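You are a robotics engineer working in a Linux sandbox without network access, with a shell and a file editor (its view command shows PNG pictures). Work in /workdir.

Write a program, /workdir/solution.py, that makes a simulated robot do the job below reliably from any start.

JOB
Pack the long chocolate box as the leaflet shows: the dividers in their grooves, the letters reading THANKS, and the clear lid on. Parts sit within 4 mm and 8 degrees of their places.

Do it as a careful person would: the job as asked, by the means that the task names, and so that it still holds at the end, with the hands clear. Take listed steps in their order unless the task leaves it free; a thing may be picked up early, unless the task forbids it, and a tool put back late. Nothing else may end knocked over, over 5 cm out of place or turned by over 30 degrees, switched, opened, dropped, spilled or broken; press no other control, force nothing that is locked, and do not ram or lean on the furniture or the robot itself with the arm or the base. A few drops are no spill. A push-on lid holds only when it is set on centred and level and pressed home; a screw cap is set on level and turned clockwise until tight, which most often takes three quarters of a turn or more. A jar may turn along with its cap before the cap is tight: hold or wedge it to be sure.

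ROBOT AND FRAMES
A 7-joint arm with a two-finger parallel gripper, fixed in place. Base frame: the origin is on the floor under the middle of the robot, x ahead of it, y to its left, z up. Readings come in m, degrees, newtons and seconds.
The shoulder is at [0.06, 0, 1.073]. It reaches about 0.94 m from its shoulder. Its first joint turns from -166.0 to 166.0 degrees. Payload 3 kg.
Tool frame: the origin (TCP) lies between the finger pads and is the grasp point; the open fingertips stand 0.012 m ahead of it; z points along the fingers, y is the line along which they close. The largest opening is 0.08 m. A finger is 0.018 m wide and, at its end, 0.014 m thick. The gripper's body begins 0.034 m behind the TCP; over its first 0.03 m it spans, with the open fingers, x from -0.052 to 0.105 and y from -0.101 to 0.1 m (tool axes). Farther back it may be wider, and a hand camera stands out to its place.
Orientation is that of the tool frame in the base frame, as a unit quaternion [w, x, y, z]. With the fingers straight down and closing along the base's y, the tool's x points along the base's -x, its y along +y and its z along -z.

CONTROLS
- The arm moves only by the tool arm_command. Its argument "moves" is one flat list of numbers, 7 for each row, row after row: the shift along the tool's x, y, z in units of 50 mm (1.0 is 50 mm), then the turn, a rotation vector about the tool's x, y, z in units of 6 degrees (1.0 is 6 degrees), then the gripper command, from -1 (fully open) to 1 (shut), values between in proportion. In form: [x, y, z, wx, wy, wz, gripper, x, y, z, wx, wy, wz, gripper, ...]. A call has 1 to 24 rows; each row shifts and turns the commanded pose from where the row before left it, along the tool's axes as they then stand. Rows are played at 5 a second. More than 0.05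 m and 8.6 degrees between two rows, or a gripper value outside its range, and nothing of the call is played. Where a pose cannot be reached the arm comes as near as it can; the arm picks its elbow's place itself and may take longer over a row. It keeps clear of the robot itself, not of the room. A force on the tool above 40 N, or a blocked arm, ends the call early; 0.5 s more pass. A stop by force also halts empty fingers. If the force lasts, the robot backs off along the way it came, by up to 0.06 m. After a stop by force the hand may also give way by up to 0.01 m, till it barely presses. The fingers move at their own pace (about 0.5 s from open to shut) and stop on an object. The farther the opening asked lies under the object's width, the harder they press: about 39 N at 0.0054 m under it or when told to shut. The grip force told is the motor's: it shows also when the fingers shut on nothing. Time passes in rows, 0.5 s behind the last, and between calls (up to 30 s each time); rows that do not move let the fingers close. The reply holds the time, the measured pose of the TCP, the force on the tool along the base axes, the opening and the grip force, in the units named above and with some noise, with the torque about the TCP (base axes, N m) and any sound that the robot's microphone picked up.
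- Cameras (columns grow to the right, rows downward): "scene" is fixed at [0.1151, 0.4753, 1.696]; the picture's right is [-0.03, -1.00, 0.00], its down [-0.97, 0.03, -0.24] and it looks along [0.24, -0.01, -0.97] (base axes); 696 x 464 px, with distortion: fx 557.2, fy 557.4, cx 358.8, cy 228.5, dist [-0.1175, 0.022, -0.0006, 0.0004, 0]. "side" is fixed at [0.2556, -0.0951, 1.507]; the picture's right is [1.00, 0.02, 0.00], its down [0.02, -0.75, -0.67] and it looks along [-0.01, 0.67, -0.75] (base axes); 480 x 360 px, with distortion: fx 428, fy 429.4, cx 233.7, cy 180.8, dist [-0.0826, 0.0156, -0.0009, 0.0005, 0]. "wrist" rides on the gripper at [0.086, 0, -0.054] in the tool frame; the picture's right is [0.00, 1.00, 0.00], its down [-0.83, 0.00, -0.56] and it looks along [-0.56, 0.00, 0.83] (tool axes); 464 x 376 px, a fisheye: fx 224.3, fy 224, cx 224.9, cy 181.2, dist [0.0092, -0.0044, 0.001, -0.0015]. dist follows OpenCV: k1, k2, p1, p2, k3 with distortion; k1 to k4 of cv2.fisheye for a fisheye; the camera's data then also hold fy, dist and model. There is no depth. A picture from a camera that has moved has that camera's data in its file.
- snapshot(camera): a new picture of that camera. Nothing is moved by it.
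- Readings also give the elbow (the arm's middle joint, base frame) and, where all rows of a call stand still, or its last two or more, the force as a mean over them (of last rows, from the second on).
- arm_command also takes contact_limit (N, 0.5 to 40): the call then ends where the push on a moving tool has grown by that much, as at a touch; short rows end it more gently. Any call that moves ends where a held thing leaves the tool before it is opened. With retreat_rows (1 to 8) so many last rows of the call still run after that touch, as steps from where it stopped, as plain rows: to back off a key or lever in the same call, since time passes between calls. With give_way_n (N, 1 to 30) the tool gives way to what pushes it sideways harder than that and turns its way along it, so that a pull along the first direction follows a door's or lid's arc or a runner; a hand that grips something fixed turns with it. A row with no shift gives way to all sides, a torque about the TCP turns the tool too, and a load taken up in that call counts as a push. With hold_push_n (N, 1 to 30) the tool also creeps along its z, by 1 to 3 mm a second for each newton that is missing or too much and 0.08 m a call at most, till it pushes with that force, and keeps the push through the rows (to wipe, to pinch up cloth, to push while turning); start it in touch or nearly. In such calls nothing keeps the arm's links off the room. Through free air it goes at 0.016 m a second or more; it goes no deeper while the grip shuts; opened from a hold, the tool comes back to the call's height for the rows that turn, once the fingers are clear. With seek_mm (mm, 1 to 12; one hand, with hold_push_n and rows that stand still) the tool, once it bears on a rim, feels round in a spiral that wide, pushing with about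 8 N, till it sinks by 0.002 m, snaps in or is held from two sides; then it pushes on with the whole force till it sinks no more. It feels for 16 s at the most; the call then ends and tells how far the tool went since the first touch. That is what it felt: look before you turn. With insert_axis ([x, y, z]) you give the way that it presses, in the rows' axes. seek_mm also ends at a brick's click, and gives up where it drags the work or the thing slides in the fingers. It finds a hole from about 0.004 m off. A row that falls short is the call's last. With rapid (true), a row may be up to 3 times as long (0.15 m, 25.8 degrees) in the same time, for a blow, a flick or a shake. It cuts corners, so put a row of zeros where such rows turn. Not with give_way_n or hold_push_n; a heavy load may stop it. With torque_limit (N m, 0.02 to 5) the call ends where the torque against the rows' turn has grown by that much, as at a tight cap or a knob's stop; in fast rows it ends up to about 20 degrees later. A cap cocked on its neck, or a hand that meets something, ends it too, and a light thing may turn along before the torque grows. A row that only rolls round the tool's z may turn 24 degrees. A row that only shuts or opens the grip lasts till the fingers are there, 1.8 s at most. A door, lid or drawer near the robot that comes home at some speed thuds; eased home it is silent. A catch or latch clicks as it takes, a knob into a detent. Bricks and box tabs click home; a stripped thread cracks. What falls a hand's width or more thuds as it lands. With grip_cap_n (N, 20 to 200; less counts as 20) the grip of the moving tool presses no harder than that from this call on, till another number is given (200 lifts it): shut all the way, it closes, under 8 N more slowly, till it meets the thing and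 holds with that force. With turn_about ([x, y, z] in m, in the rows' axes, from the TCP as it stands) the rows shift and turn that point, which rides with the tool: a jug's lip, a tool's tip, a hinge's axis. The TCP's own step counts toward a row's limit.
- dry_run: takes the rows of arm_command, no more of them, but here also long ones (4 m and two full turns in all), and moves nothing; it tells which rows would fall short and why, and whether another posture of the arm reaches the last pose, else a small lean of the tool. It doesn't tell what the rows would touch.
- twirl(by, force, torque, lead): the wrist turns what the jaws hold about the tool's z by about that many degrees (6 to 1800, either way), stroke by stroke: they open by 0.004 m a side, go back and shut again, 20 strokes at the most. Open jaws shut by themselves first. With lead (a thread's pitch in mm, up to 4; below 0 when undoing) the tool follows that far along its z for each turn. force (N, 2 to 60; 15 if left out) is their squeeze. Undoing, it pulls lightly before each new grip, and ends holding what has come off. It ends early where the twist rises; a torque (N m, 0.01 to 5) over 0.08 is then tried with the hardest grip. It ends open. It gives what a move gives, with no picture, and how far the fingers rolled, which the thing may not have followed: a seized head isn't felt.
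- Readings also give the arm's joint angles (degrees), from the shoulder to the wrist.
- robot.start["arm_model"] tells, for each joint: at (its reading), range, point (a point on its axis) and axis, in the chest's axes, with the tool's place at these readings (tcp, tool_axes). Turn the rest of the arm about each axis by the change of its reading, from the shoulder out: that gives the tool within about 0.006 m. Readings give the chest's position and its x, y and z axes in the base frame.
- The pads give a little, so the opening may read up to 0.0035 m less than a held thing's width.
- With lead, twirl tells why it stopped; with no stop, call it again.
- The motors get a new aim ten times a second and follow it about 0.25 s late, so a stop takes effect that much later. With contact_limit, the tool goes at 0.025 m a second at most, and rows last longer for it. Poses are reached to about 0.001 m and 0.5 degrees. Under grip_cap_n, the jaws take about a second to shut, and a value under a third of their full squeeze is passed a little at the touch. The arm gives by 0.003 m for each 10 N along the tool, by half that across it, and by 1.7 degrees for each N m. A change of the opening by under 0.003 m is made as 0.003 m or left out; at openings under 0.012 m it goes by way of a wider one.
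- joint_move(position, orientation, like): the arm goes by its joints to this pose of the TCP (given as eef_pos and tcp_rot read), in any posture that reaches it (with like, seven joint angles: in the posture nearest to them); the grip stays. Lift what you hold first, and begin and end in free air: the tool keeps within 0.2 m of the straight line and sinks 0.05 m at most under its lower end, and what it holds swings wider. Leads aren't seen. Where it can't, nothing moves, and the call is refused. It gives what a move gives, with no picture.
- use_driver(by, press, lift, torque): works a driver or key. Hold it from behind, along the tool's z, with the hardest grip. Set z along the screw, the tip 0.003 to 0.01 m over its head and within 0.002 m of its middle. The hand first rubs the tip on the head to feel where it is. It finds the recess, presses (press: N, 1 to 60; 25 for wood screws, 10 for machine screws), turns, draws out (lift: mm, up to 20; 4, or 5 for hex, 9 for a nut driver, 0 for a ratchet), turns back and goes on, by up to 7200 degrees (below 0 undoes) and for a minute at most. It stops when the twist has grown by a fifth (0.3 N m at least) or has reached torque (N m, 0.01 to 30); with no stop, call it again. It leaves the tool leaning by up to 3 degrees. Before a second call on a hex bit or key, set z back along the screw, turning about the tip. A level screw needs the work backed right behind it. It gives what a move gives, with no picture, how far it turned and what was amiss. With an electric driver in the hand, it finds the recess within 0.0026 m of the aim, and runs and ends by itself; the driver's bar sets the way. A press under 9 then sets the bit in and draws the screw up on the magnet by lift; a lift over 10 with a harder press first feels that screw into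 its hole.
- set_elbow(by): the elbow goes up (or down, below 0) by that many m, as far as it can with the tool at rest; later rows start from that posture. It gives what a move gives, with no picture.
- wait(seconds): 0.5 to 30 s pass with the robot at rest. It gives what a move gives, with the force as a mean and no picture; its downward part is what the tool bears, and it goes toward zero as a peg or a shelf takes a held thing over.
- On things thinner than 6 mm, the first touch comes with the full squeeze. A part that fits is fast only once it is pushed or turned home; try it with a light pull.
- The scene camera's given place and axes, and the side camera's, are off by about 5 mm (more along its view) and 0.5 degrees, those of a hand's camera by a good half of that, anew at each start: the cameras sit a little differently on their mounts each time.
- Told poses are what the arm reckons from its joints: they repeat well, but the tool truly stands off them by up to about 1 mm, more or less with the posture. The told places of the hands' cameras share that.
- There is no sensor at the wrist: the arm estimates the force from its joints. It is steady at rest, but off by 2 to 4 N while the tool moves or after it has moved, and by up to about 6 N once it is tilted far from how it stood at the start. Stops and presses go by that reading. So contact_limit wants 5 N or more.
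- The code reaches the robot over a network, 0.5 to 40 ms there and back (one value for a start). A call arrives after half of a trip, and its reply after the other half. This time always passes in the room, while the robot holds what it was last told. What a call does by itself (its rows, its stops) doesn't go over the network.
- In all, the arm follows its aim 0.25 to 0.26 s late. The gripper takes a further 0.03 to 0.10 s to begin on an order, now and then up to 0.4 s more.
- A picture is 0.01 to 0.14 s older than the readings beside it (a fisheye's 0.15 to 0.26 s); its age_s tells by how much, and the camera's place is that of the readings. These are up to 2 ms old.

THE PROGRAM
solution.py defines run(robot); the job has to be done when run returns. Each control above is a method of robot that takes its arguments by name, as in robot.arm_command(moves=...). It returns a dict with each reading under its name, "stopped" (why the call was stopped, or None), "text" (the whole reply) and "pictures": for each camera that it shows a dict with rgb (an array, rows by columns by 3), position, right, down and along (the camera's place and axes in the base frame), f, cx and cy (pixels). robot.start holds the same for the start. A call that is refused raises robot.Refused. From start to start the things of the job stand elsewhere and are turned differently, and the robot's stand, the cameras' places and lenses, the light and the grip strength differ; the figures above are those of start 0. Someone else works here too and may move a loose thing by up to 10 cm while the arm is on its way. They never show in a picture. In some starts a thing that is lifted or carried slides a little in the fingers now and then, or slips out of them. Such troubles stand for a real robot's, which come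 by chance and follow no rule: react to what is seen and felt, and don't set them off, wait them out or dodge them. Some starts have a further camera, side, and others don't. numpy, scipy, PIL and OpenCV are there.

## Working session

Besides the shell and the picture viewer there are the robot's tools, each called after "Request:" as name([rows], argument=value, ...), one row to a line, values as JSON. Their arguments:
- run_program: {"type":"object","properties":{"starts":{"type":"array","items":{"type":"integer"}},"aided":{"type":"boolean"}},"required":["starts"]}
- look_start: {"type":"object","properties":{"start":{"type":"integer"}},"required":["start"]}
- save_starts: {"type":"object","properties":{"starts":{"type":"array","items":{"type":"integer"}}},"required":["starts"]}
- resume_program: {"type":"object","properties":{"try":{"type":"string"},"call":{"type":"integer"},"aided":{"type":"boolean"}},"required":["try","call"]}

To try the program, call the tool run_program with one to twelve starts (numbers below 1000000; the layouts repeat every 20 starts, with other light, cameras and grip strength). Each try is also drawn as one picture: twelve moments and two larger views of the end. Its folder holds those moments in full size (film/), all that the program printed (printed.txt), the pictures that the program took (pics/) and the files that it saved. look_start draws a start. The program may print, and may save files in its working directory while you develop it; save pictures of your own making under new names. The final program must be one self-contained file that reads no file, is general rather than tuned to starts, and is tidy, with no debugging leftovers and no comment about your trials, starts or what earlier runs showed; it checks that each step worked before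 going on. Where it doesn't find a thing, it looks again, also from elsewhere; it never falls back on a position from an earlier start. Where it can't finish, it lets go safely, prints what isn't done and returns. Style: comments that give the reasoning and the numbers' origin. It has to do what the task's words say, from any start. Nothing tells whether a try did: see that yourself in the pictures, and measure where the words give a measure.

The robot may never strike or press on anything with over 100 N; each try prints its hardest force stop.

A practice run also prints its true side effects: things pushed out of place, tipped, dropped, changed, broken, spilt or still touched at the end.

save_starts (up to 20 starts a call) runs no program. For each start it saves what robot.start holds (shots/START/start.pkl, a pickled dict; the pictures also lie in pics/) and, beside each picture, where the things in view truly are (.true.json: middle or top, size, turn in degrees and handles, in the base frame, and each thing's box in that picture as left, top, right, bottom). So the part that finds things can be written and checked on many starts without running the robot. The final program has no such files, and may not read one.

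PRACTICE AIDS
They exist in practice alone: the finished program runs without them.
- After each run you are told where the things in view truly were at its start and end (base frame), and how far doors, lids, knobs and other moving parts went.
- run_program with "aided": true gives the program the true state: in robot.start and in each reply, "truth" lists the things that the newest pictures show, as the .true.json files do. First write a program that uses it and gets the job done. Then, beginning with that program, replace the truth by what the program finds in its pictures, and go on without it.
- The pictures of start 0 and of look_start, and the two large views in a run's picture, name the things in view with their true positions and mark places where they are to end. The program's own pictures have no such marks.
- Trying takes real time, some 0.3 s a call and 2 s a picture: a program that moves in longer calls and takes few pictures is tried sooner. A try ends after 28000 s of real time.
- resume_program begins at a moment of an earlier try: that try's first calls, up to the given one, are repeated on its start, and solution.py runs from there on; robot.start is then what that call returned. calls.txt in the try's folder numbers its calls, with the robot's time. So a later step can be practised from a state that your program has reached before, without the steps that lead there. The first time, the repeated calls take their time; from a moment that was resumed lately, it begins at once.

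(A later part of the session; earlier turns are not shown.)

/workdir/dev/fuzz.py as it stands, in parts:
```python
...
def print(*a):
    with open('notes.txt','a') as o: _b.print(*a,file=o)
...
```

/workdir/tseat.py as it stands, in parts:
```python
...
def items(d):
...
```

View /workdir/v/a.png

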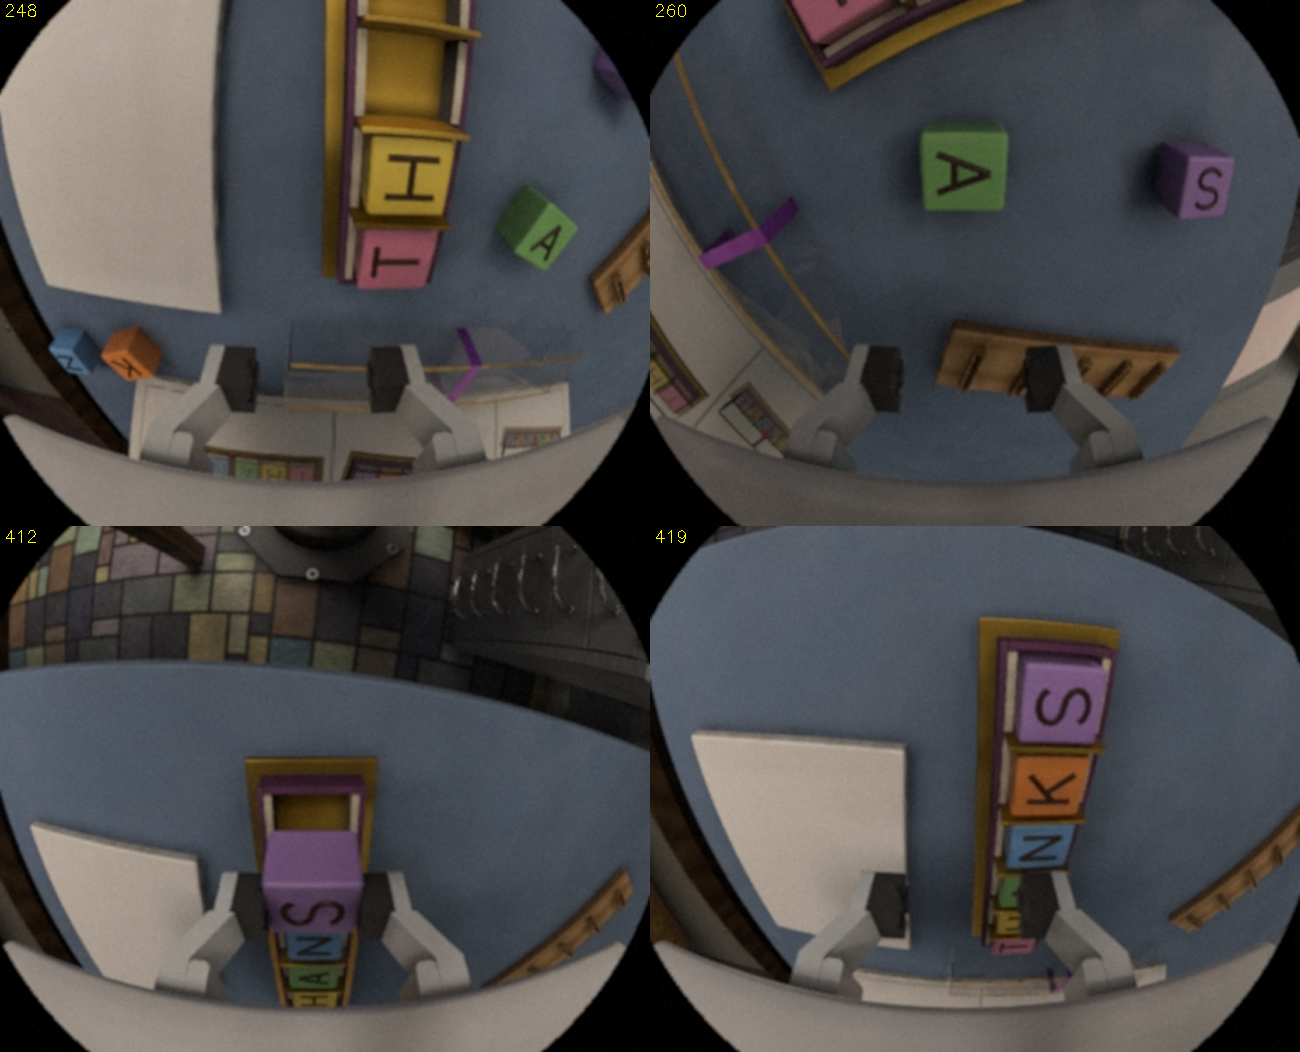

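View /workdir/v/b.png

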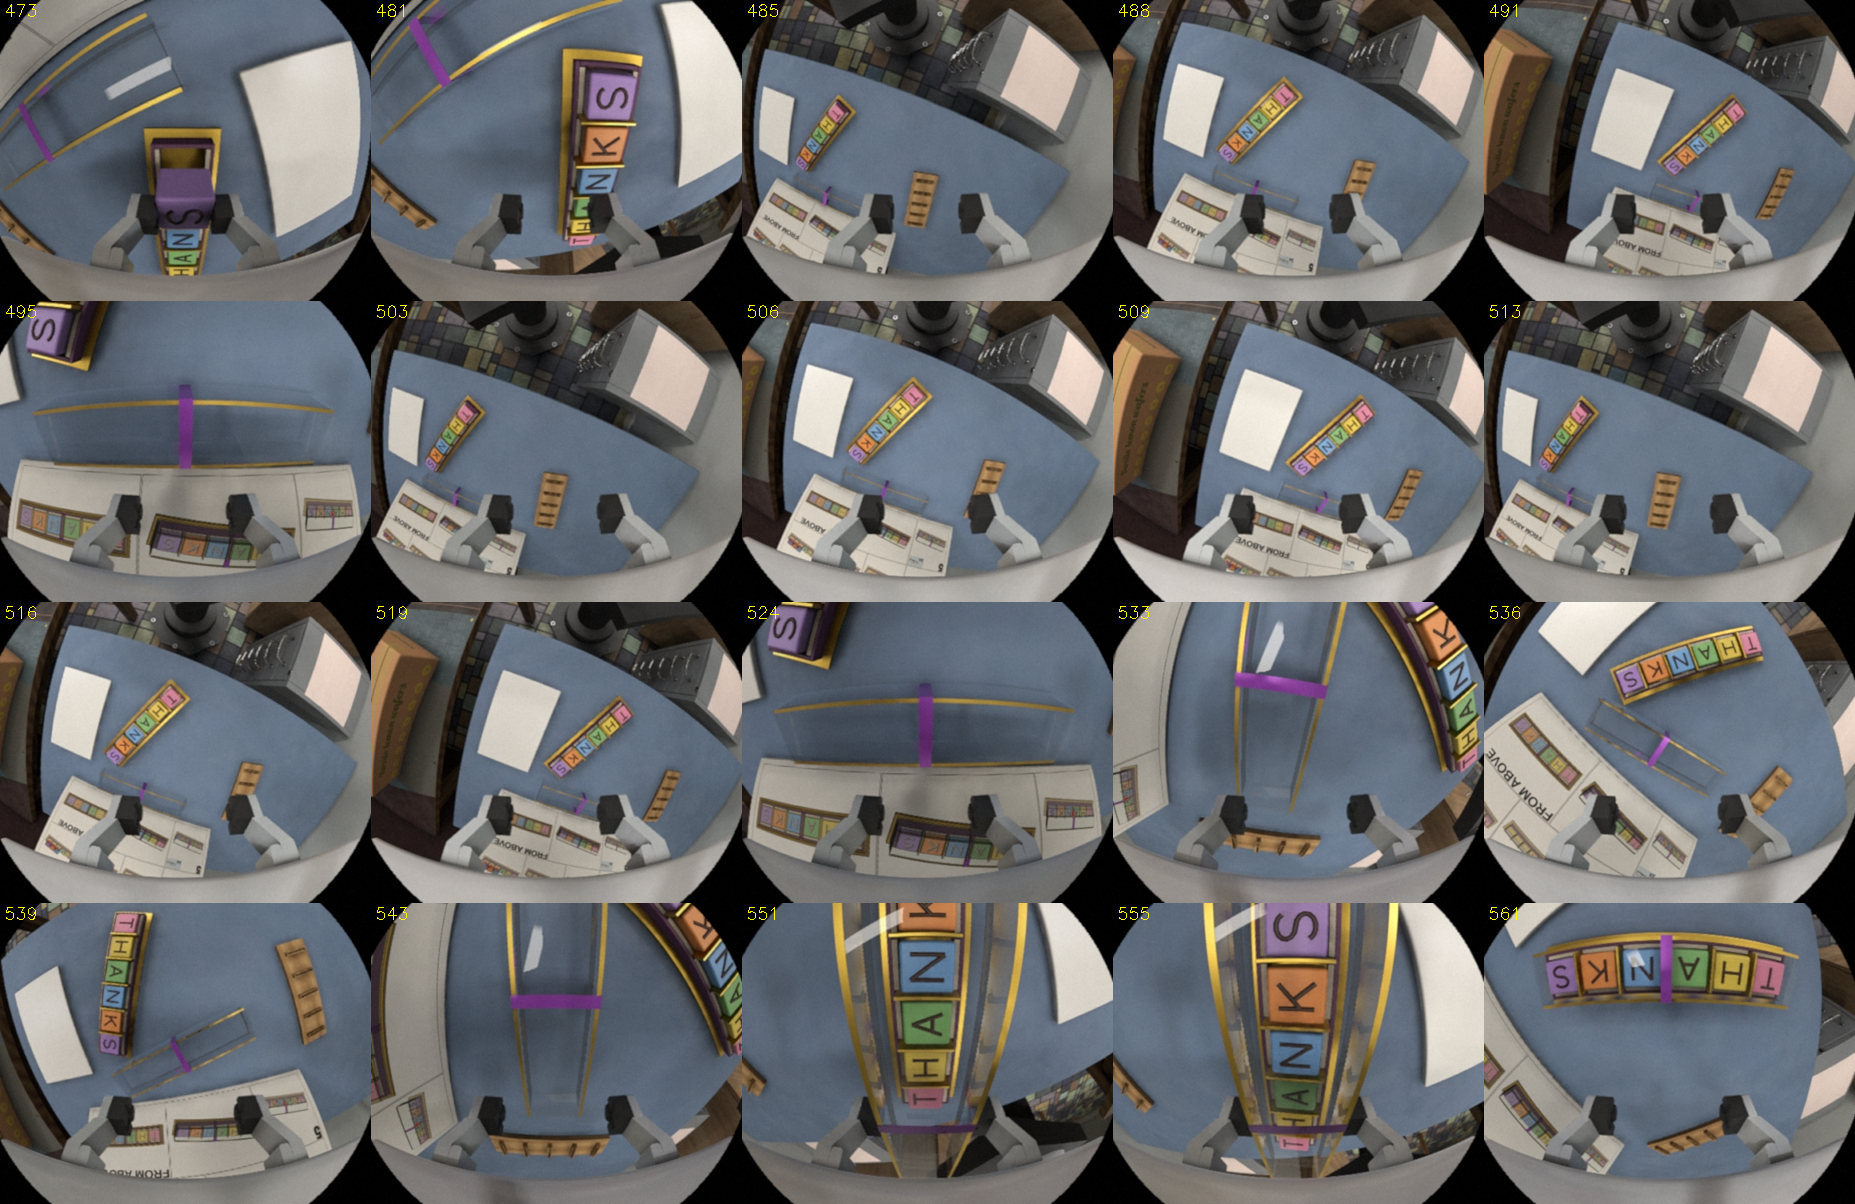

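```bash
cd /workdir && grep -n "def " solution.py | sed -n '100,220p' | tr '\n' ';' | cut -c1-6000; echo; grep -n "def drag" -A75 solution.py
```

```text
900:def letter_pose(letter, silhouettes, near, blocks):;928:    def __init__(self, view, plain, golden):;949:    def scores(self, cards, blur):;960:        def seen(mixes):;977:    def __init__(self, blocks, near):;986:    def clearances(self, cards):;992:    def settle(self, finds):;1002:def loose_guesses(near, relief):;1014:def seat_guesses(place):;1021:def floor_guesses(box):;1027:def improve(clues, guesses):;1029:    def scores_of(cards, blur):;1056:    def __init__(self, view):;1061:    def scores(self, lids, blur):;1072:def lid_guesses(clues, near):;1086:def polar(tool):;1095:def from_polar(radius, towards, height, spin, pitch, roll):;1099:def polar_way(corners):;1109:def wrist_of(tool):;1117:def in_reach(tool):;1142:def finger_points(opening):;1150:    def __init__(self, low, tall, worked, table):;1153:    def clear(self, tool, opening, held=None):;1179:    def __init__(self, robot):;1187:    def read(self, reply):;1195:    def row(self, change):;1199:    def play(self, rows, **limits):;1213:    def move(self, *goals, stride=45, touch=None):;1234:    def set_opening(self, opening):;1238:    def straighten(self):;1252:    def unhook(self):;1263:    def untwist(self):;1269:    def accepts(self, way):;1278:    def routes(self, goal, around, held=None):;1296:    def way_to(self, goal, around, held=None):;1305:def groove(box, index):;1310:def slot(rack, index):;1314:def cell(box, letter):;1318:def lid_seat(box):;1323:def half_size(name):;1327:def both_ways(where):;1331:def nearest_way(where, like):;1336:def hover(tool):;1343:    def __missing__(self, name):;1350:    def __init__(self, robot):;1362:    def blocks(self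, *names):;1381:    def others(self, *names):;1384:    def around(self, *worked):;1387:    def held_block(self):;1390:    def feasible(self, tool, opening, *worked):;1397:    def free(self, tool):;1400:    def untwist(self):;1410:    def go(self, tools):;1424:    def look(self):;1432:    def look_from(self, tools):;1436:    def look_over(self, tool, aside=0):;1443:    def viewpoints(self, point, reach, pitches, spins):;1448:    def survey(self, wide=False):;1464:    def chart_of(self, views):;1473:    def find(self, name, chart):;1492:    def find_letter(self, letter, chart, taken):;1495:        def alarms(place):;1507:    def aloft(self, where):;1511:    def search(self, name):;1524:    def calibrate(self, views):;1543:    def refit(self, name, view):;1557:    def close_views(self, near):;1571:    def newcomers(self, letter, views):;1581:    def measure_letter(self, letter):;1605:    def clues_in(self, views):;1613:    def empty_seats(self):;1619:    def divider_near(self, near):;1634:    def measure_divider(self, origin):;1652:    def measure_lid(self):;1664:def wiggle(first, last, swings):;1694:def way_in(kind, place, grip, end, box):;1703:def from_above(top, depth, pitch=0):;1720:def resting_face(where):;1726:def at_rest(where, half):;1732:def tipping_moves(where):;1745:def carrying_moves(where):;1758:def standing(card):;1765:def span(name, hold):;1770:def effort(pick, put):;1776:def in_place(where, place):;1785:    def __init__(self, robot):;1796:    def can_put(self, kind, place, grip, opening, *gone, ends=ENDS):;1800:    def plan_hold(self, kind, name, part, holds, openings, places):;1811:    def descend(self, name, tool, grazing=False):;1819:    def pick(self, name, part, hold, grazing=False):;1823:    def go_and_pick(self, name, part, hold, opening, grazing=False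):;1829:    def take(self, name, part, hold):;1844:    def lift(self):;1847:    def release(self, opening):;1852:    def lower(self, wheres):;1864:    def set_down(self, wheres, opening):;1868:    def check_grip(self, view, x=1.2, z=2.5):;1887:    def insert(self, kind, place_in, either_way, opening, ends=ENDS):;1920:    def shows(self, model, place_in, least):;1931:    def needs_redoing(self, label, shown):;1937:    def take_out(self, name, place):;1950:    def plan_slide(self, name, lots, opening, serves):;1973:    def draw(self, name, hold, goal):;1985:    def can_fill(self, box):;1993:    def make_room(self, name):;1996:        def gap(box):;1999:        def serves(box):;2008:    def slide(self, name, hold, way):;2023:    def free_lid(self):;2034:    def free_letter(self, letter):;2047:        def serves(at):;2060:    def plan_divider(self, rack, source, index):;2064:    def fetch_divider(self, index):;2082:    def regrip_divider(self, index):;2106:    def plan_by_faces(self, card):;2122:    def edge_holds(self, card):;2143:    def edge_moves(self, card, rests, by_sides=False):;2152:    def leaning_rests(self, card):;2160:    def plan_by_edges(self, card):;2173:    def fetch_fallen_divider(self):;2193:    def tick_off(self, card):;
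```

```bash
cd /workdir && sed -n '1172,1237p;1945,2058p' solution.py
```

```text
ABOVE_ALL = 310         # from this height on it passes over the 265 mm of the leaflet too


class Arm:
    """Moves the tool to poses. It ends some 0.5 mm off the commanded one; about half of such a miss
    lasts and half is chance, so the next move takes out half of it."""

    def __init__(self, robot):
        self.robot, self.opening = robot, 80
        # It may begin with the upper arm turned aside or the last joint near a stop (-209, 119).
        joints = robot.start['joint angles']
        self.twisted = abs(joints[2]) > 15 or not -190 < joints[6] < 100
        self.read(robot.start)
        self.origin = self.tool         # where the next move is reckoned from

    def read(self, reply):
        w, x, y, z = reply['tcp_rot']
        self.tool = pose(np.multiply(reply['eef_pos'], 1000) - (0, 0, TABLE_HEIGHT),
                         Rotation.from_quat([x, y, z, w]).as_matrix())
        self.width = 1000 * reply['grip_width']
        roll, bend = reply['joint angles'][4:6]
        self.twisted |= abs(roll) > 110 and bend < -12      # the forearm rolled over, the wrist bent back

    def row(self, change):
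        six = six_of(change)
        return [*six[:3] / 50, *six[3:] / 6, 1 - self.opening / 40]

    def play(self, rows, **limits):
        """Play rows; returns why the arm stopped short, or None."""
        for first in range(0, len(rows), 24):
            try:
                reply = self.robot.arm_command(moves=[float(x) for row in rows[first:first + 24] for x in row],
                                               grip_cap_n=GRIP_FORCE, **limits)
            except self.robot.Refused as refusal:
                raise Trouble(f'the arm refused: {refusal}') from refusal
            self.read(reply)
            if reply['stopped']:
                self.origin = self.tool
                return reply['stopped']
        return None

    def move(self, *goals, stride=45, touch=None):
        """Go straight from goal to goal, by `stride` mm a row. With `touch` (N) the move ends at a
        contact, and then returns False."""
        rows, here = [], self.origin
        for goal in goals:
            start, six = here, six_of(inv(here) @ goal)
            count = int(max(np.linalg.norm(six[:3]) / stride, np.linalg.norm(six[3:]) / min(8, stride))) + 1
            for i in range(count):
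                there = start @ step(six * (i + 1) / count)
                rows.append(self.row(inv(here) @ there))
                here = there
        stopped = self.play(rows + [self.row(np.eye(4))], **({'contact_limit': touch} if touch else {}))
        short = not stopped and distance(self.tool, here) > 8
        self.origin = self.tool if stopped or short else here @ step(six_of(inv(here) @ self.tool) / 2)
        if 'left the tool' in (stopped or '') or self.opening == 0 and self.width < EMPTY:
            raise Slipped('the part slipped out of the fingers')
        if short or stopped and not (touch and 'as much as was asked' in stopped):
            self.twisted |= polar(here)[0] < 480        # this near, it is in its own way
            raise Trouble(f'the arm stopped: {stopped}' if stopped else 'the arm fell short')
        return not stopped

    def set_opening(self, opening):
        self.opening = min(opening, 80)
        self.play([self.row(np.eye(4))] * 2)

        self.lift()
        raise Trouble(f'the {name} did not show in its place')

    # -- sliding

    def plan_slide(self, name, lots, opening, serves):
        """A hold from the first lot that has one, and the shortest free way over the table to a pose
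        that serves. It takes a fresh survey to know where the table is bare."""
        start, half = self.parts[name], self.blocks(name)[0].half
        vacated = self.table.chart.covered(start, half[0] + 15, half[1] + 15)
        others, shell = self.others(name), Block(-half, half).surface(10)
        lots = [[hold for hold in holds if self.feasible(start @ hold, opening, name)] for holds in lots]
        steps = [0, *(sign * size for size in (15, 22, 30, 45, 60, 80, 110, 150) for sign in (1, -1))]
        changes = sorted(product(steps, steps, (0, 12, -12, 24, -24)), key=lambda c: np.hypot(*c[:2]) + abs(c[2]))
        for holds, (x, y, angle) in product(lots, changes[1:]):
            # Fingers that stand beside a part can only push it ahead of them.
            holds = [hold for hold in holds
                     if abs(hold[1, 3]) < half[1] or -np.sign(hold[1, 3]) * y >= 2 * abs(x) + abs(angle)]
            way = [start @ flat(share * x, share * y, share * angle) for share in (0.25, 0.5, 0.75, 1)]
            # It has to serve even if the part stays a little behind.
            if (holds and all(block.gap(apply(at, shell)).min() > 4 for at in way for block in others)
                    and serves(way[-2]) and serves(way[-1])
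                    and all(self.table.bare_share(at, *half[:2], vacated) > 0.95 for at in way)):
                for hold in holds:
                    if all(self.feasible(at @ hold, opening, name) for at in way):
                        return hold, way
        raise Cramped(name)

    def draw(self, name, hold, goal):
        """Take the box or the rack and draw it over the table."""
        opening = span(name, hold) + 14
        self.arm.set_opening(opening)
        part = self.refit(name, self.look_over(self.parts[name] @ hold))
        self.pick(name, part, hold)
        try:
            self.arm.move(raised(flat(*goal[:2, 3], heading_of(goal), part[2, 3]) @ hold, 0.5), stride=4, touch=TOUCH)
        finally:
            self.parts[name] = levelled(self.arm.tool @ self.grip)
            self.release(opening)

    def can_fill(self, box):
        """Whether the hand can pack a box that stands there, from end to end."""
        puts = [('divider', groove(box, index), CARD_HOLDS, 14) for index in (0, 4)]
        puts += [('letter', cell(box, letter), LETTER_HOLDS, 38) for letter in 'TS']
        puts += [('lid', lid_seat(box), LID_HOLDS, 62)]
        return all(any(self.can_put(kind, way, inv(hold), opening, *WORD) for hold in holds for way in both_ways(place))
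                   for kind, place, holds, opening in puts)

    def make_room(self, name):
        """Draw the box back if someone has pushed it out of reach, or so near the rack or the lid
        that these can't be slid. They get 12 mm more each time; no slide needs more than 60."""
        def gap(box):
            return self.blocks(name)[0].gap(BOX.at(box)[0].surface(10)).min() if name in ('rack', 'lid') else 99

        def serves(box):
            return gap(box) > min(gap(self.parts['box']) + 12, 60) and self.can_fill(box)

        if not serves(self.parts['box']):
            self.survey()
            with suppress(Cramped):
                hold, way = self.plan_slide('box', [BOX_HOLDS], 58, serves)
                self.draw('box', hold, way[-1])

    def slide(self, name, hold, way):
        """Move a part with the fingers, which begin 3 mm behind it or over it. From behind they come
        5 mm nearer, since the arm gives. Its top is felt for, and pressed by 1.2 mm: some 4 to 10 N."""
        part = self.parts[name]
        self.descend(name, part @ hold)
        if abs(hold[1, 3]) > half_size(name)[1]:
            nearer = shift(y=-5 * np.sign(hold[1, 3]))
        else:
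            self.arm.move(raised(part @ hold, -6), stride=0.6, touch=TOUCH)
            nearer = shift(z=(self.arm.tool - part @ hold)[2, 3] - 1.2)
        way = [flat(*at[:2, 3], heading_of(at), part[2, 3]) for at in way]
        self.arm.move(*(at @ nearer @ hold for at in (part, *way)), way[-1] @ hold, stride=4, touch=2 * TOUCH)
        self.parts[name] = way[-1]
        self.lift()

    def free_lid(self):
        """Draw the lid away from the leaflet, by its top only if there is no room behind its far side."""
        sides = list(product((0, -10, -17), (90, -90)))
        behind = [turn(z=spin) @ shift(-LID[1] - 12) @ from_above(LID[2], 12, pitch) for pitch, spin in sides]
        on_top = [turn(z=spin) @ from_above(LID[2], -3, pitch) for pitch, spin in sides[:4]]
        self.survey()
        hold, way = self.plan_slide('lid', (behind, on_top), 50, lambda lid: self.plan_lid(lid) is not None)
        self.arm.set_opening(50)
        self.refit('lid', self.look_over(self.parts['lid'] @ hold))
        self.slide('lid', hold, way)

    def free_letter(self, letter):
        """The letters around a hemmed-in one leave more room once it is known how they are turned.
        If none of the better holds is free even then, it is drawn clear by its top."""
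        self.survey()
        for other in WORD:
            if other in self.parts and distance(self.parts[other], self.parts[letter]) < 80:
                self.exact[other], _ = self.measure_letter(other)
        where = self.parts[letter]
        level, top = levelled(where @ resting_face(where)), np.abs(where[2, :3]) @ LETTER
        better = [inv(level) @ where @ hold for hold, _ in carrying_moves(where)[:100]]
        on_top = [turn(z=spin) @ from_above(top, -3, pitch)
                  for pitch, spin in product((0, -10, 10, -17, 20, 30), range(0, 360, 15))]

        def serves(at):
            return any(self.can_take(letter, at, hold) for hold in better)

        if not (self.aloft(where) or serves(level)):
            self.parts[letter] = self.exact[letter] = level
            with suppress(Cramped):
                hold, way = self.plan_slide(letter, [on_top], 4, serves)
                self.arm.set_opening(4)
                self.go([hover(level @ hold)])
                self.slide(letter, hold, way)

    # -- dividers
```

```bash
cd /workdir && cat build.py; cat mkres.py; cat tr.sh; sed -n 1,80p rp.py
```

```text
import glob,sys
src=''.join(open(f).read() for f in sorted(glob.glob('/workdir/src/[a-y]_*.py')))
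open('/workdir/main.py','w').write(src.rstrip()+'\n')
extra=''.join('\n\n'+open(f'/workdir/dev/{n}.py').read() for n in sys.argv[1:])
if len(sys.argv)>1 or 'def run(' in src: open('/workdir/solution.py','w').write(src.rstrip()+'\n'+extra)
import sys,pickle,glob,base64,zlib
s=pickle.load(open(glob.glob(f'/workdir/runs/{sys.argv[1]}*')[0]+'/state.pkl','rb'))[int(sys.argv[2])]
print(s['call'],s['what'])
open('dev/res.py','w').write(f'''import base64 as _b,zlib as _z
_S=_pk.loads(_z.decompress(_b.b64decode({base64.b64encode(zlib.compress(pickle.dumps(s)))!r})))
def _run(robot):
    import types
    st=dict(robot.start); st['pictures']=dict(scene=dict(position=[0,0,2],along=[0,0,-1])); robot.start=st
    p=Packer(robot); p.arm.twisted=False; p.arm.opening=p.arm.width
    p.parts.update(_S['parts'])
    for k in ('grooves','cells','slots','mount','centre'): setattr(p,k,_S[k])
    t=p.table=Table.__new__(Table); t.chart=Chart([],p.centre); t.bare=_S['bare']; t.clearing=ndimage.distance_transform_edt(t.bare)*2.5; t.sides=ConvexHull(t.chart.xy[t.bare]).equations
    def once(): del p.survey
    p.survey=once
    print('UNDONE',p.pack())
''')
#!/bin/bash
# tr.sh run first last
grep -v dry_run /workdir/runs/$1/trace.txt | paste -sd' ' | sed 's/ \([0-9]* pic[0-9]\)/\n\1/g' | sed 's/arm_command //; s/  */ /g; s/rows=0 t=None.*//; s/place_[a-z]*\///; s/: the force on the tool changed by as much as was asked[^m]*mm[^m]*/ TOUCH /; s/look_over\/look_from/lo/; s/\/move//' | awk -v a=$2 -v b=$3 '$1>=a && $1<=b' | cut -c1-220
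from lib_dev import *
import main as M
from main import *
np.set_printoptions(suppress=True,linewidth=200)
class Run:
    def __init__(s,d):
        s.d=sorted(glob.glob(f'/workdir/runs/{d}*'))[0]; s.P=pics(s.d); f=glob.glob(s.d+'/**/fits.pkl',recursive=True); s.F=pickle.load(open(f[0],'rb')) if f else []
    def view(s,t):
        v=View(s.P[t[0]],t[1],t[2],t[3]); v.number=t[0]; return v
    def get(s,i):
        f=s.F[i]; B=lambda l:[Block(-h,h,fr) for fr,h in l]
        m=Model.__new__(Model); m.__dict__.update(f['model']); m.blocks=B(m.blocks)
        return m,[s.view(t) for t in f['views']],f['guess'],f['sigma'],B(f['blocks']),f['reach']
    def list(s,a=0,b=None):
        for i,f in list(enumerate(s.F))[a:b]: print(i,f['caller'],[t[0] for t in f['views']],len(f['model']['points']),round(f['out'][1],2),six_of(inv(f['guess'])@f['out'][0]).round(1),'z',f['out'][0][2,3].round(1))
def overlay(m,v,W,blocks=(),k=3,pad=25,size=None):
    im=up(v.rgb.clip(0,255).astype(np.uint8),k).copy()
    i,px,n,sl=edge_profiles(m,v,W,blocks,2)
    if len(i):
        off,f=nearest_edges(sl,2)
        for p,o,ok in zip(px,off,f): cv2.circle(im,(int((p[0]+.5)*k*16-8),int((p[1]+.5)*k*16-8)),20,(0,255,0) if ok and abs(o)<.9 else (255,0,0),-1,cv2.LINE_AA,4)
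    else: px=v.project(W[None,:3,3])
    if size:
        c=((px.min(0)+px.max(0))/2*k).astype(int); im=cv2.copyMakeBorder(im,size[1],size[1],size[0],size[0],0); im=im[c[1]+size[1]//2:c[1]+size[1]*3//2,c[0]+size[0]//2:c[0]+size[0]*3//2].copy()
    cv2.putText(im,str(getattr(v,'number','')),(4,16),0,.55,(255,255,0),1)
    return im
def shows(r,idx,k=2.5,size=(800,500),cols=2):
    ims=[]
    for i in idx:
        m,vs,g,s,b,_=r.get(i); ims.append(overlay(m,vs[-1],r.F[i]['out'][0],b,k,size=size))
    save('a.png',grid(ims,cols))
class FakeArm:
    opening=80
def packer(parts,**k):
    p=Packer.__new__(Packer); p.arm=FakeArm(); p.parts=Parts(parts); p.grooves=set(); p.cells=set(); p.slots=set(range(5)); p.held=p.grip=p.table=None; p.exact={}; p.__dict__.update(k); return p
def state(d,i):
    s=pickle.load(open(sorted(glob.glob(f'/workdir/runs/{d}*'))[0]+'/state.pkl','rb'))
    if i is None: return [(k,x['call'],x['what']) for k,x in enumerate(s)]
    s=dict(s[i]); p=packer(s.pop('parts'),**s); p.arm.tool=s['tool']; p.table=table_of(s['bare'],s['centre']); return p
def table_of(bare,centre):
    if bare is None: return None
    t=Table.__new__(Table); t.chart=Chart([],centre); t.bare=bare; t.clearing=ndimage.distance_transform_edt(bare)*2.5; t.sides=ConvexHull(t.chart.xy[bare]).equations; return t
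def why(p,tool,opening,*w):
    a=p.around(*w); out=set()
    for t in (tool,hover(tool)):
        body=apply(t,HAND); f=apply(t,finger_points(opening)); pts=np.vstack([body,f])
        wr=wrist_of(t); fa=apply(flat(*wr[:2],azimuth(wr),wr[2]),FOREARM)
        if not in_reach(t): out.add('reach')
        if a.table and a.table.overhang(pts[pts[:,2]<160]).max(initial=0)>115: out.add('edge')
        if min(b.gap(np.vstack([pts,fa])).min() for b in a.tall)<=7: out.add('leaflet')
        if f[:,2].min()<=1: out.add('tips')
        if body[:,2].min()<=6: out.add('body')
        for n in p.parts:
            if n!='leaflet' and min(b.gap(body if n in w else pts).min() for b in p.blocks(n))<=2: out.add(n)
    return '+'.join(sorted(out))
def layouts():
    L={}
    for f in sorted(glob.glob('/workdir/runs/0[3-5]*/state.pkl')):
        d=f.split('/')[-2]
        try:
            if len(state(d,None))>1: state(d,1); L[int(d.split('start')[1])%20]=d
        except Exception: pass
    return dict(sorted(L.items()))
def trouble(d,i=0):
    s=dict(pickle.load(open(sorted(glob.glob(f'/workdir/runs/{d}*'))[0]+'/troubles.pkl','rb'))[i])
    p=packer(s.pop('parts'),**s); a=p.arm=Arm.__new__(Arm); a.tool=a.origin=s['tool']; a.opening=s['opening']; a.twisted=False; p.table=table_of(s['bare'],s['centre']); return p
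def leafgap(p,t,opening):
    pts=apply(t,np.vstack([HAND,finger_points(opening)])); wr=wrist_of(t); fa=apply(flat(*wr[:2],azimuth(wr),wr[2]),FOREARM)
    return [round(min(b.gap(q).min() for b in p.blocks('leaflet')),1) for q in (pts,fa)]
```

```bash
cd /workdir && cp solution.py clean_084.py && grep -n "^TOUCH\|^GRIP_FORCE" solution.py; sed -n '1811,1866p' solution.py; cat > solution.py <<'E'
def run(robot):
    print(robot.start['text'])
    print(robot.wait(seconds=1)['text'])
    robot.snapshot(camera='wrist'); robot.snapshot(camera='scene')
E
```

```text
1168:GRIP_FORCE = 20         # N, the gentlest grip there is: the parts are card, chocolate and thin plastic
1169:TOUCH = 9               # N; less than 8 is mistaken for a contact when the arm changes direction
    def descend(self, name, tool, grazing=False):
        """With `grazing`, the fingertips are meant to touch what the part lies on, so they go slowly."""
        stride, short = (0.6, 3.2) if grazing else (5, 2)
        self.arm.move(hover(tool), raised(tool, 24))
        if not self.arm.move(tool, stride=stride, touch=TOUCH) and distance(self.arm.tool, tool) > short:
            self.lift()
            raise Trouble(f'the fingers met something on the way to the {name}')

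    def pick(self, name, part, hold, grazing=False):
        self.descend(name, part @ hold, grazing)
        self.take(name, part, hold)

    def go_and_pick(self, name, part, hold, opening, grazing=False):
        self.arm.set_opening(opening)
        self.go([hover(part @ hold)])
        self.pick(name, part, hold, grazing)
        self.lift()

    def take(self, name, part, hold):
        """Shut the fingers; they have to stop on the part's width, less the 3.5 mm that the pads may
        give. A part that is taken by its corners may turn till its faces meet the pads."""
        arm, opening = self.arm, self.arm.opening
        least = 2 * half_size(name)[np.abs(hold[:3, 1]) > 0.45].min()
        arm.set_opening(0)
        if not max(least - 3.5, EMPTY) < arm.width < span(name, hold) + 1.5:
            self.release(opening)
            raise Trouble(f'the fingers did not get the {name}')
        # The pads bring the part to their middle and square to themselves.
        planned, measured = inv(hold), inv(arm.tool) @ part
        self.held, self.grip = name, shift(*(measured - planned)[:3, 3] * (1, 0, 1)) @ planned
        self.hold, self.origin, self.jolted = hold, part, False
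        self.parts.pop(name, None)

    def lift(self):
        self.arm.move(hover(self.arm.tool), stride=15)

    def release(self, opening):
        self.arm.set_opening(opening)
        self.held = None
        self.lift()

    def lower(self, wheres):
        """Carry the held part to the first of these poses that there is a way to, the last bit
        gently and only till it touches; returns that pose."""
        for where in wheres:
            tool = where @ inv(self.grip)
            with suppress(NoWay):
                self.go([hover(tool)])
                self.arm.move(raised(tool, 14))
                self.arm.move(tool, stride=3, touch=TOUCH)
                return where
        raise NoWay(f'there is no free way to set the {self.held} down')

    def set_down(self, wheres, opening):
        self.parts[self.held] = self.lower(wheres)
        self.release(opening)
```

Request:
resume_program(try="084_start558", call=453)

```text
start 558: the program ran to its end; ended at 546 s after 3 calls; force stops 1, the hardest at 40 N; side effects: ch lid is still touched; picture: runs/085_start558/film.png
truly, at the start (base frame, m): long chocolate box middle [0.331, 0.426, 0.729], turned -160.0 degrees; card divider middle [0.135, 0.627, 0.743], turned -33.0 degrees; card divider middle [0.155, 0.657, 0.743], turned -33.0 degrees; card divider middle [0.175, 0.688, 0.743], turned -33.0 degrees; card divider middle [0.194, 0.718, 0.743], turned -33.0 degrees; card divider middle [0.214, 0.748, 0.743], turned -33.0 degrees; pink letter chocolate middle [0.253, 0.291, 0.732], turned -20.0 degrees; yellow letter chocolate middle [0.63, 0.448, 0.732], turned 160.0 degrees; green letter chocolate middle [0.368, 0.217, 0.732], turned -112.0 degrees; blue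 letter chocolate middle [0.191, 0.46, 0.732], turned 106.0 degrees; orange letter chocolate middle [0.593, 0.409, 0.732], turned -129.0 degrees; purple letter chocolate middle [0.476, 0.231, 0.737], turned -44.0 degrees; clear chocolate box lid middle [0.407, 0.576, 0.736], turned -45.0 degrees; divider rack middle [0.175, 0.688, 0.729], turned -33.0 degrees; setting board middle [0.467, 0.332, 0.724], turned -45.0 degrees; chocolate leaflet middle [0.503, 0.686, 0.853], turned -47.0 degrees
truly, at the end (base frame, m): long chocolate box middle [0.33, 0.428, 0.729], turned -159.0 degrees; card divider middle [0.263, 0.403, 0.737], turned -69.0 degrees; card divider middle [0.297, 0.416, 0.737], turned -69.0 degrees; card divider middle [0.33, 0.428, 0.737], turned -69.0 degrees; card divider middle [0.363, 0.442, 0.737], turned -69.0 degrees; card divider middle [0.397, 0.454, 0.737], turned -69.0 degrees; pink letter chocolate middle [0.248, 0.397, 0.736], turned 21.0 degrees; yellow letter chocolate middle [0.281, 0.41, 0.736], turned 21.0 degrees; green letter chocolate middle [0.314, 0.422, 0.736], turned 21.0 degrees; blue letter chocolate middle [0.347, 0.434, 0.736], turned 20.0 degrees; orange letter chocolate middle [0.38, 0.447, 0.736], turned 21.0 degrees; purple letter chocolate middle [0.412, 0.46, 0.736], turned 21.0 degrees; clear chocolate box lid middle [0.407, 0.577, 0.736], turned -45.0 degrees; chocolate leaflet middle [0.503, 0.686, 0.853], turned -47.0 degrees; setting board middle [0.467, 0.332, 0.724], turned -45.0 degrees; divider rack middle [0.175, 0.687, 0.729], turned -33.0 degrees
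time_s: 544.6
eef_pos: [0.4078, 0.5771, 0.7638]
tcp_rot: [0.0, -0.384, 0.924, 0.0]
force: [-0.3, -2.3, 1.2]
moment: [0.09, 0.16, 0.18]
grip_width: 0.0501
gripper_force: 0.1
joint angles: [47.7, 48.2, 12.3, 95.2, -14.9, 38.2, 22.7]
elbow: [0.242, 0.2258, 1.223]
joints allow a turn about the tool's z of: [130.0, -250.0]
chest position: [-0.0, -0.0001, 1.073]
chest axes: [[1.0, 0.0, 0.0], [0.0, 1.0, 0.0], [0.0, 0.0, 1.0]]
stops so far: 1, the hardest at 40 N
stopped in row 11: the force on the tool passed its limit at 40 N (the readings are from after the stop); the commanded pose is now the measured one
time_s: 546.1
eef_pos: [0.4075, 0.578, 0.7639]
tcp_rot: [0.0, -0.384, 0.924, 0.0]
force: [0.3, -2.7, 1.2]
mean force: [0.42, -2.83, 1.55]
moment: [0.17, 0.26, 0.18]
grip_width: 0.0501
gripper_force: 0.1
joint angles: [47.8, 48.3, 12.3, 95.1, -15.0, 38.2, 22.8]
elbow: [0.242, 0.2258, 1.223]
chest position: [-0.0, -0.0001, 1.073]
chest axes: [[1.0, 0.0, 0.0], [0.0, 1.0, 0.0], [0.0, 0.0, 1.0]]
stops so far: 1, the hardest at 40 N
```

```bash
cd /workdir && cat > solution.py <<'E'
def show(tag,r): print(tag,r['time_s'],r['eef_pos'],r['force'],r['moment'],r['grip_width'],(r['stopped'] or '')[:150])
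def rows(n,d,g=1-50/40): return [0,0,d/50,0,0,0,g]*n
def run(robot):
    r=robot.start; show('start',r); z0=r['eef_pos'][2]
    for rep in range(6):
        r=robot.arm_command(moves=rows(11,6/11)+rows(1,0),contact_limit=9,grip_cap_n=20); show('feel',r)
        r=robot.arm_command(moves=rows(1,-15)+rows(1,0))
        r=robot.arm_command(moves=rows(3,(r['eef_pos'][2]-z0)*1000/3)+rows(1,0),contact_limit=9); show(' back',r)
    for i in range(16):
        r=robot.arm_command(moves=rows(1,.5)+rows(1,0),contact_limit=9); show('step',r)
        if r['stopped'] or abs(r['force'][2])>14: break
    robot.arm_command(moves=rows(1,-15)+rows(1,0))
E
```

```text
(no output)
```

Request:
resume_program(try="084_start558", call=452)

```text
start 558: the program ran to its end; ended at 587 s after 35 calls; force stops 2, the hardest at 40 N; side effects: none; picture: runs/086_start558/film.png
truly, at the start (base frame, m): long chocolate box middle [0.331, 0.426, 0.729], turned -160.0 degrees; card divider middle [0.135, 0.627, 0.743], turned -33.0 degrees; card divider middle [0.155, 0.657, 0.743], turned -33.0 degrees; card divider middle [0.175, 0.688, 0.743], turned -33.0 degrees; card divider middle [0.194, 0.718, 0.743], turned -33.0 degrees; card divider middle [0.214, 0.748, 0.743], turned -33.0 degrees; pink letter chocolate middle [0.253, 0.291, 0.732], turned -20.0 degrees; yellow letter chocolate middle [0.63, 0.448, 0.732], turned 160.0 degrees; green letter chocolate middle [0.368, 0.217, 0.732], turned -112.0 degrees; blue letter chocolate middle [0.191, 0.46, 0.732], turned 106.0 degrees; orange letter chocolate middle [0.593, 0.409, 0.732], turned -129.0 degrees; purple letter chocolate middle [0.476, 0.231, 0.737], turned -44.0 degrees; clear chocolate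 box lid middle [0.407, 0.576, 0.736], turned -45.0 degrees; divider rack middle [0.175, 0.688, 0.729], turned -33.0 degrees; setting board middle [0.467, 0.332, 0.724], turned -45.0 degrees; chocolate leaflet middle [0.503, 0.686, 0.853], turned -47.0 degrees
truly, at the end (base frame, m): long chocolate box middle [0.33, 0.428, 0.729], turned -159.0 degrees; card divider middle [0.263, 0.403, 0.737], turned -69.0 degrees; card divider middle [0.297, 0.416, 0.737], turned -69.0 degrees; card divider middle [0.33, 0.428, 0.737], turned -69.0 degrees; card divider middle [0.363, 0.442, 0.737], turned -69.0 degrees; card divider middle [0.397, 0.454, 0.737], turned -69.0 degrees; pink letter chocolate middle [0.248, 0.397, 0.736], turned 21.0 degrees; yellow letter chocolate middle [0.281, 0.41, 0.736], turned 21.0 degrees; green letter chocolate middle [0.314, 0.422, 0.736], turned 21.0 degrees; blue letter chocolate middle [0.347, 0.434, 0.736], turned 20.0 degrees; orange letter chocolate middle [0.38, 0.447, 0.736], turned 21.0 degrees; purple letter chocolate middle [0.412, 0.46, 0.736], turned 21.0 degrees; clear chocolate box lid middle [0.408, 0.578, 0.736], turned -45.0 degrees; chocolate leaflet middle [0.503, 0.686, 0.853], turned -47.0 degrees; setting board middle [0.467, 0.332, 0.724], turned -45.0 degrees; divider rack middle [0.175, 0.687, 0.729], turned -33.0 degrees
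37] [0.4, -3.1, 1.6] [0.21, 0.0, 0.33] 0.0501 stopped in row 12: the force on the tool changed by as much as was asked; the commanded pose now lies on the row's line, as far along as the tool got
 back 557.5 [0.4077, 0.578, 0.7661] [0.9, -0.8, 0.2] [-0.06, 0.16, 0.24] 0.0501 
feel 559.9 [0.4078, 0.5779, 0.7641] [0.2, -1.8, 0.6] [-0.01, -0.05, 0.16] 0.0501 stopped in row 10: the force on the tool passed its limit at 40 N (the readings are from after the stop); the commanded pose is now the measured one
 back 562.1 [0.408, 0.5782, 0.7665] [1.2, -2.0, -1.0] [0.11, 0.12, 0.29] 0.0501 
feel 564.6 [0.4079, 0.5784, 0.7639] [0.0, -1.3, -0.5] [0.0, 0.04, 0.21] 0.0501 stopped in row 10: the force on the tool changed by as much as was asked; the commanded pose now lies on the row's line, as far along as the tool got
 back 566.9 [0.4077, 0.578, 0.7657] [2.8, -2.1, 0.1] [0.08, 0.41, 0.2] 0.0501 
feel 569.2 [0.4076, 0.5775, 0.7639] [0.5, -0.9, -0.1] [-0.14, 0.17, 0.16] 0.0501 stopped in row 9: the force on the tool passed its limit at 40 N (the readings are from after the stop); the commanded pose is now the measured one
 back 571.4 [0.4076, 0.578, 0.7658] [1.1, -0.8, 1.0] [-0.1, 0.19, 0.24] 0.0501 
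step 572.3 [0.4077, 0.578, 0.7659] [1.1, -0.8, 1.1] [-0.1, 0.21, 0.24] 0.0501 
step 573.2 [0.4076, 0.5779, 0.765] [0.5, -0.8, 0.5] [-0.12, 0.04, 0.25] 0.0501 
step 574.1 [0.4077, 0.5779, 0.7651] [0.6, -0.8, 0.4] [-0.13, 0.04, 0.24] 0.0501 
step 575.0 [0.4077, 0.5779, 0.764] [1.1, -1.2, 1.1] [-0.15, 0.08, 0.25] 0.0501 
step 575.9 [0.4078, 0.5779, 0.7641] [1.1, -1.2, 1.1] [-0.13, 0.09, 0.26] 0.0501 
step 576.9 [0.4079, 0.5781, 0.7638] [0.9, -1.3, 2.5] [-0.1, 0.02, 0.29] 0.0501 
step 577.8 [0.4079, 0.5781, 0.7638] [0.5, -1.6, 3.4] [-0.12, 0.01, 0.26] 0.0501 
step 578.7 [0.4079, 0.5781, 0.7638] [0.0, -2.7, 5.3] [-0.12, 0.02, 0.28] 0.0501 
step 579.6 [0.4079, 0.5781, 0.7638] [0.1, -2.8, 5.3] [-0.11, 0.03, 0.29] 0.0501 
step 580.5 [0.4079, 0.5781, 0.7638] [-0.4, -3.5, 7.2] [-0.12, 0.03, 0.3] 0.0501 
step 581.4 [0.4079, 0.5781, 0.7638] [-0.5, -3.5, 7.3] [-0.13, 0.02, 0.3] 0.0501 
step 582.3 [0.4079, 0.5781, 0.7638] [-1.0, -4.3, 9.2] [-0.14, 0.02, 0.3] 0.0501 
step 583.2 [0.4079, 0.5781, 0.7638] [-0.9, -4.2, 9.3] [-0.14, 0.04, 0.31] 0.0501 
step 584.1 [0.408, 0.5783, 0.7638] [-1.0, -4.2, 11.1] [-0.18, 0.04, 0.28] 0.0501 
step 585.1 [0.408, 0.5783, 0.7638] [-1.0, -4.1, 11.1] [-0.19, 0.04, 0.28] 0.0501 
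step 586.0 [0.408, 0.5783, 0.7638] [-1.1, -4.1, 11.1] [-0.19, 0.03, 0.28] 0.0501
```

```bash
cd /workdir && sed -n '1660,1693p' clean_084.py; cat > solution.py <<'E'
import numpy as np
G=1-50/40
def row(x=0,y=0,z=0): return [x/50,y/50,z/50,0,0,0,G]
def run(robot):
    from scipy.spatial.transform import Rotation as R
    r=robot.start; p0=np.array(r['eef_pos']); w,x,y,z=r['tcp_rot']; A=R.from_quat([x,y,z,w]).as_matrix(); rng=np.random.default_rng(0)
    p0[2]=0.7665
    def zig(a,n,ax): return sum((row(**{ax:a*(-1)**i*(1 if i in(0,n-1) else 2)},z=6/n) for i in range(n)),[])
    V=dict(plain11=row(z=6/11)*11,plain23=row(z=6/23)*23,zig06=zig(.6,11,'y'),zig12=zig(1.2,11,'y'),zig12_23=zig(1.2,23,'y'))
    for name,m in V.items():
        out=''
        for rep in range(20):
            r=robot.arm_command(moves=row(z=-15)+row())
            d=A.T@(p0+rng.uniform(-.0005,.0005,3)-r['eef_pos'])*1000/4
            robot.arm_command(moves=[float(v) for v in row(*d)]*4+row(),contact_limit=9)
            r=robot.arm_command(moves=m+row(),contact_limit=18,grip_cap_n=20); s=r['stopped'] or ''
            out+='F' if 'passed' in s else 'c' if s else '.'
        print(name,out,r['eef_pos'],r['force'])
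    robot.arm_command(moves=row(z=-15)+row())
E
```

```text
        return lid

# ------------------------------------------------------------------------------------------ job

def wiggle(first, last, swings):
    """Steps from one to another, each put off the straight way by a swing (x, y)."""
    return np.linspace(first, last, len(swings)) + np.pad(swings, ((0, 0), (0, 4)))


# The parts have less play than the arm and the camera together can be off by. So each is tipped,
# one corner goes in first with room to spare, and nudges its wall while the part is levelled: that
# leaves all the play to the other side. Where that doesn't help, the part is wiggled as it passes
# the rim, 14 mm over the floor; the lagging arm makes about two thirds of each swing.
# Given are the first corner and the steps of its way, as shifts from its place and turns about itself.
WAYS_IN = dict(
    # 0.5 mm of play to each wall, and 1 mm to each side of a groove. The nudge goes on while the
    # second end passes the rim, faster than the arm's jitter, so that the touch is never lost.
    # Nudged off its middle, the box swings round by 0.8 degrees, and the divider turns along.
    divider=((-CARD[0], 0, -CARD[2]),
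             [(1.5, 0, 18, 0, -12, 0),
              *wiggle((1.5, 0, 14.3, 0, -12, 0), (1.5, 0, 11.5, 0, -12, 0), [(0, y) for y in (0, 1.3, -1.3, 0.8)]),
              (1.5, 0, 10, 0, -12, 0), (-0.8, 0, 10, 0, -10, 0.6), (-4.3, 0, 10, 0, -2.5, 0.8),
              (-4.3, 0, 8, 0, -1, 0.8), (-4, 0, 1, 0, 0, 0.8)]),
    # 1.75 mm to each divider, whose top is 26 mm up, and 1.5 mm to each wall.
    letter=((-LETTER[0], 0, -LETTER[2]),
            [(1.5, 0, 30, 0, -10, 0), (1.5, 0, 23, 0, -10, 0), (-1.2, 0, 22.5, 0, -9, 0), (-1.2, 0, 21.5, 0, 0, 0),
             *wiggle((0, 0, 15.5, 0, 0, 0), (0, 0, 12, 0, 0, 0), [(-1, 1.6), (-1, -1.6), (1, -1.6), (1, 1.6)] * 2),
             (0, 0, 10, 0, 0, 0), (0, 0, 1, 0, 0, 0)]),
    # About 1 mm all round the walls; it is levelled first across the box and then along it.
    lid=(-LID, [(-1.8, -1.8, 18, 6, -3, 0), (-1.8, -1.8, 11, 6, -3, 0), (1.5, 1.5, 10.8, 6, -3, 0),
                (1.5, 1.5, 10.5, 0, -3, 0), (1.5, 0.8, 10, 0, 0, 0), (0.5, 0.3, 6, 0, 0, 0), (0.5, 0.3, 0, 0, 0, 0)]))
ENDS = (0, 180)         # which end goes in first: that away from the camera, or that towards it
```

Request:
resume_program(try="084_start558", call=452)

```text
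start 558: the program ran to its end; ended at 1173 s after 301 calls; force stops 4, the hardest at 40 N; side effects: none; picture: runs/087_start558/film.png
truly, at the start (base frame, m): long chocolate box middle [0.331, 0.426, 0.729], turned -160.0 degrees; card divider middle [0.135, 0.627, 0.743], turned -33.0 degrees; card divider middle [0.155, 0.657, 0.743], turned -33.0 degrees; card divider middle [0.175, 0.688, 0.743], turned -33.0 degrees; card divider middle [0.194, 0.718, 0.743], turned -33.0 degrees; card divider middle [0.214, 0.748, 0.743], turned -33.0 degrees; pink letter chocolate middle [0.253, 0.291, 0.732], turned -20.0 degrees; yellow letter chocolate middle [0.63, 0.448, 0.732], turned 160.0 degrees; green letter chocolate middle [0.368, 0.217, 0.732], turned -112.0 degrees; blue letter chocolate middle [0.191, 0.46, 0.732], turned 106.0 degrees; orange letter chocolate middle [0.593, 0.409, 0.732], turned -129.0 degrees; purple letter chocolate middle [0.476, 0.231, 0.737], turned -44.0 degrees; clear chocolate box lid middle [0.407, 0.576, 0.736], turned -45.0 degrees; divider rack middle [0.175, 0.688, 0.729], turned -33.0 degrees; setting board middle [0.467, 0.332, 0.724], turned -45.0 degrees; chocolate leaflet middle [0.503, 0.686, 0.853], turned -47.0 degrees
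truly, at the end (base frame, m): long chocolate box middle [0.33, 0.428, 0.729], turned -159.0 degrees; card divider middle [0.263, 0.403, 0.737], turned -69.0 degrees; card divider middle [0.297, 0.416, 0.737], turned -69.0 degrees; card divider middle [0.33, 0.428, 0.737], turned -69.0 degrees; card divider middle [0.363, 0.442, 0.737], turned -69.0 degrees; card divider middle [0.397, 0.454, 0.737], turned -69.0 degrees; pink letter chocolate middle [0.248, 0.397, 0.736], turned 21.0 degrees; yellow letter chocolate middle [0.281, 0.41, 0.736], turned 21.0 degrees; green letter chocolate middle [0.314, 0.422, 0.736], turned 21.0 degrees; blue letter chocolate middle [0.347, 0.434, 0.736], turned 20.0 degrees; orange letter chocolate middle [0.38, 0.447, 0.736], turned 21.0 degrees; purple letter chocolate middle [0.412, 0.46, 0.736], turned 21.0 degrees; clear chocolate box lid middle [0.423, 0.592, 0.736], turned -45.0 degrees; chocolate leaflet middle [0.504, 0.687, 0.853], turned -47.0 degrees; setting board middle [0.467, 0.332, 0.724], turned -45.0 degrees; divider rack middle [0.175, 0.687, 0.729], turned -33.0 degrees
plain11 .F.FF.F............. [0.4079, 0.5771, 0.7635] [0.3, -2.7, 7.1]
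plain23 .................... [0.4069, 0.5782, 0.7638] [-1.4, -3.4, 11.3]
zig06 .................... [0.4082, 0.5771, 0.7638] [0.5, -1.7, 6.2]
zig12 .................... [0.4081, 0.577, 0.7637] [1.5, -2.6, 4.4]
zig12_23 .................... [0.4079, 0.5784, 0.7637] [0.9, -1.8, 9.5]
```

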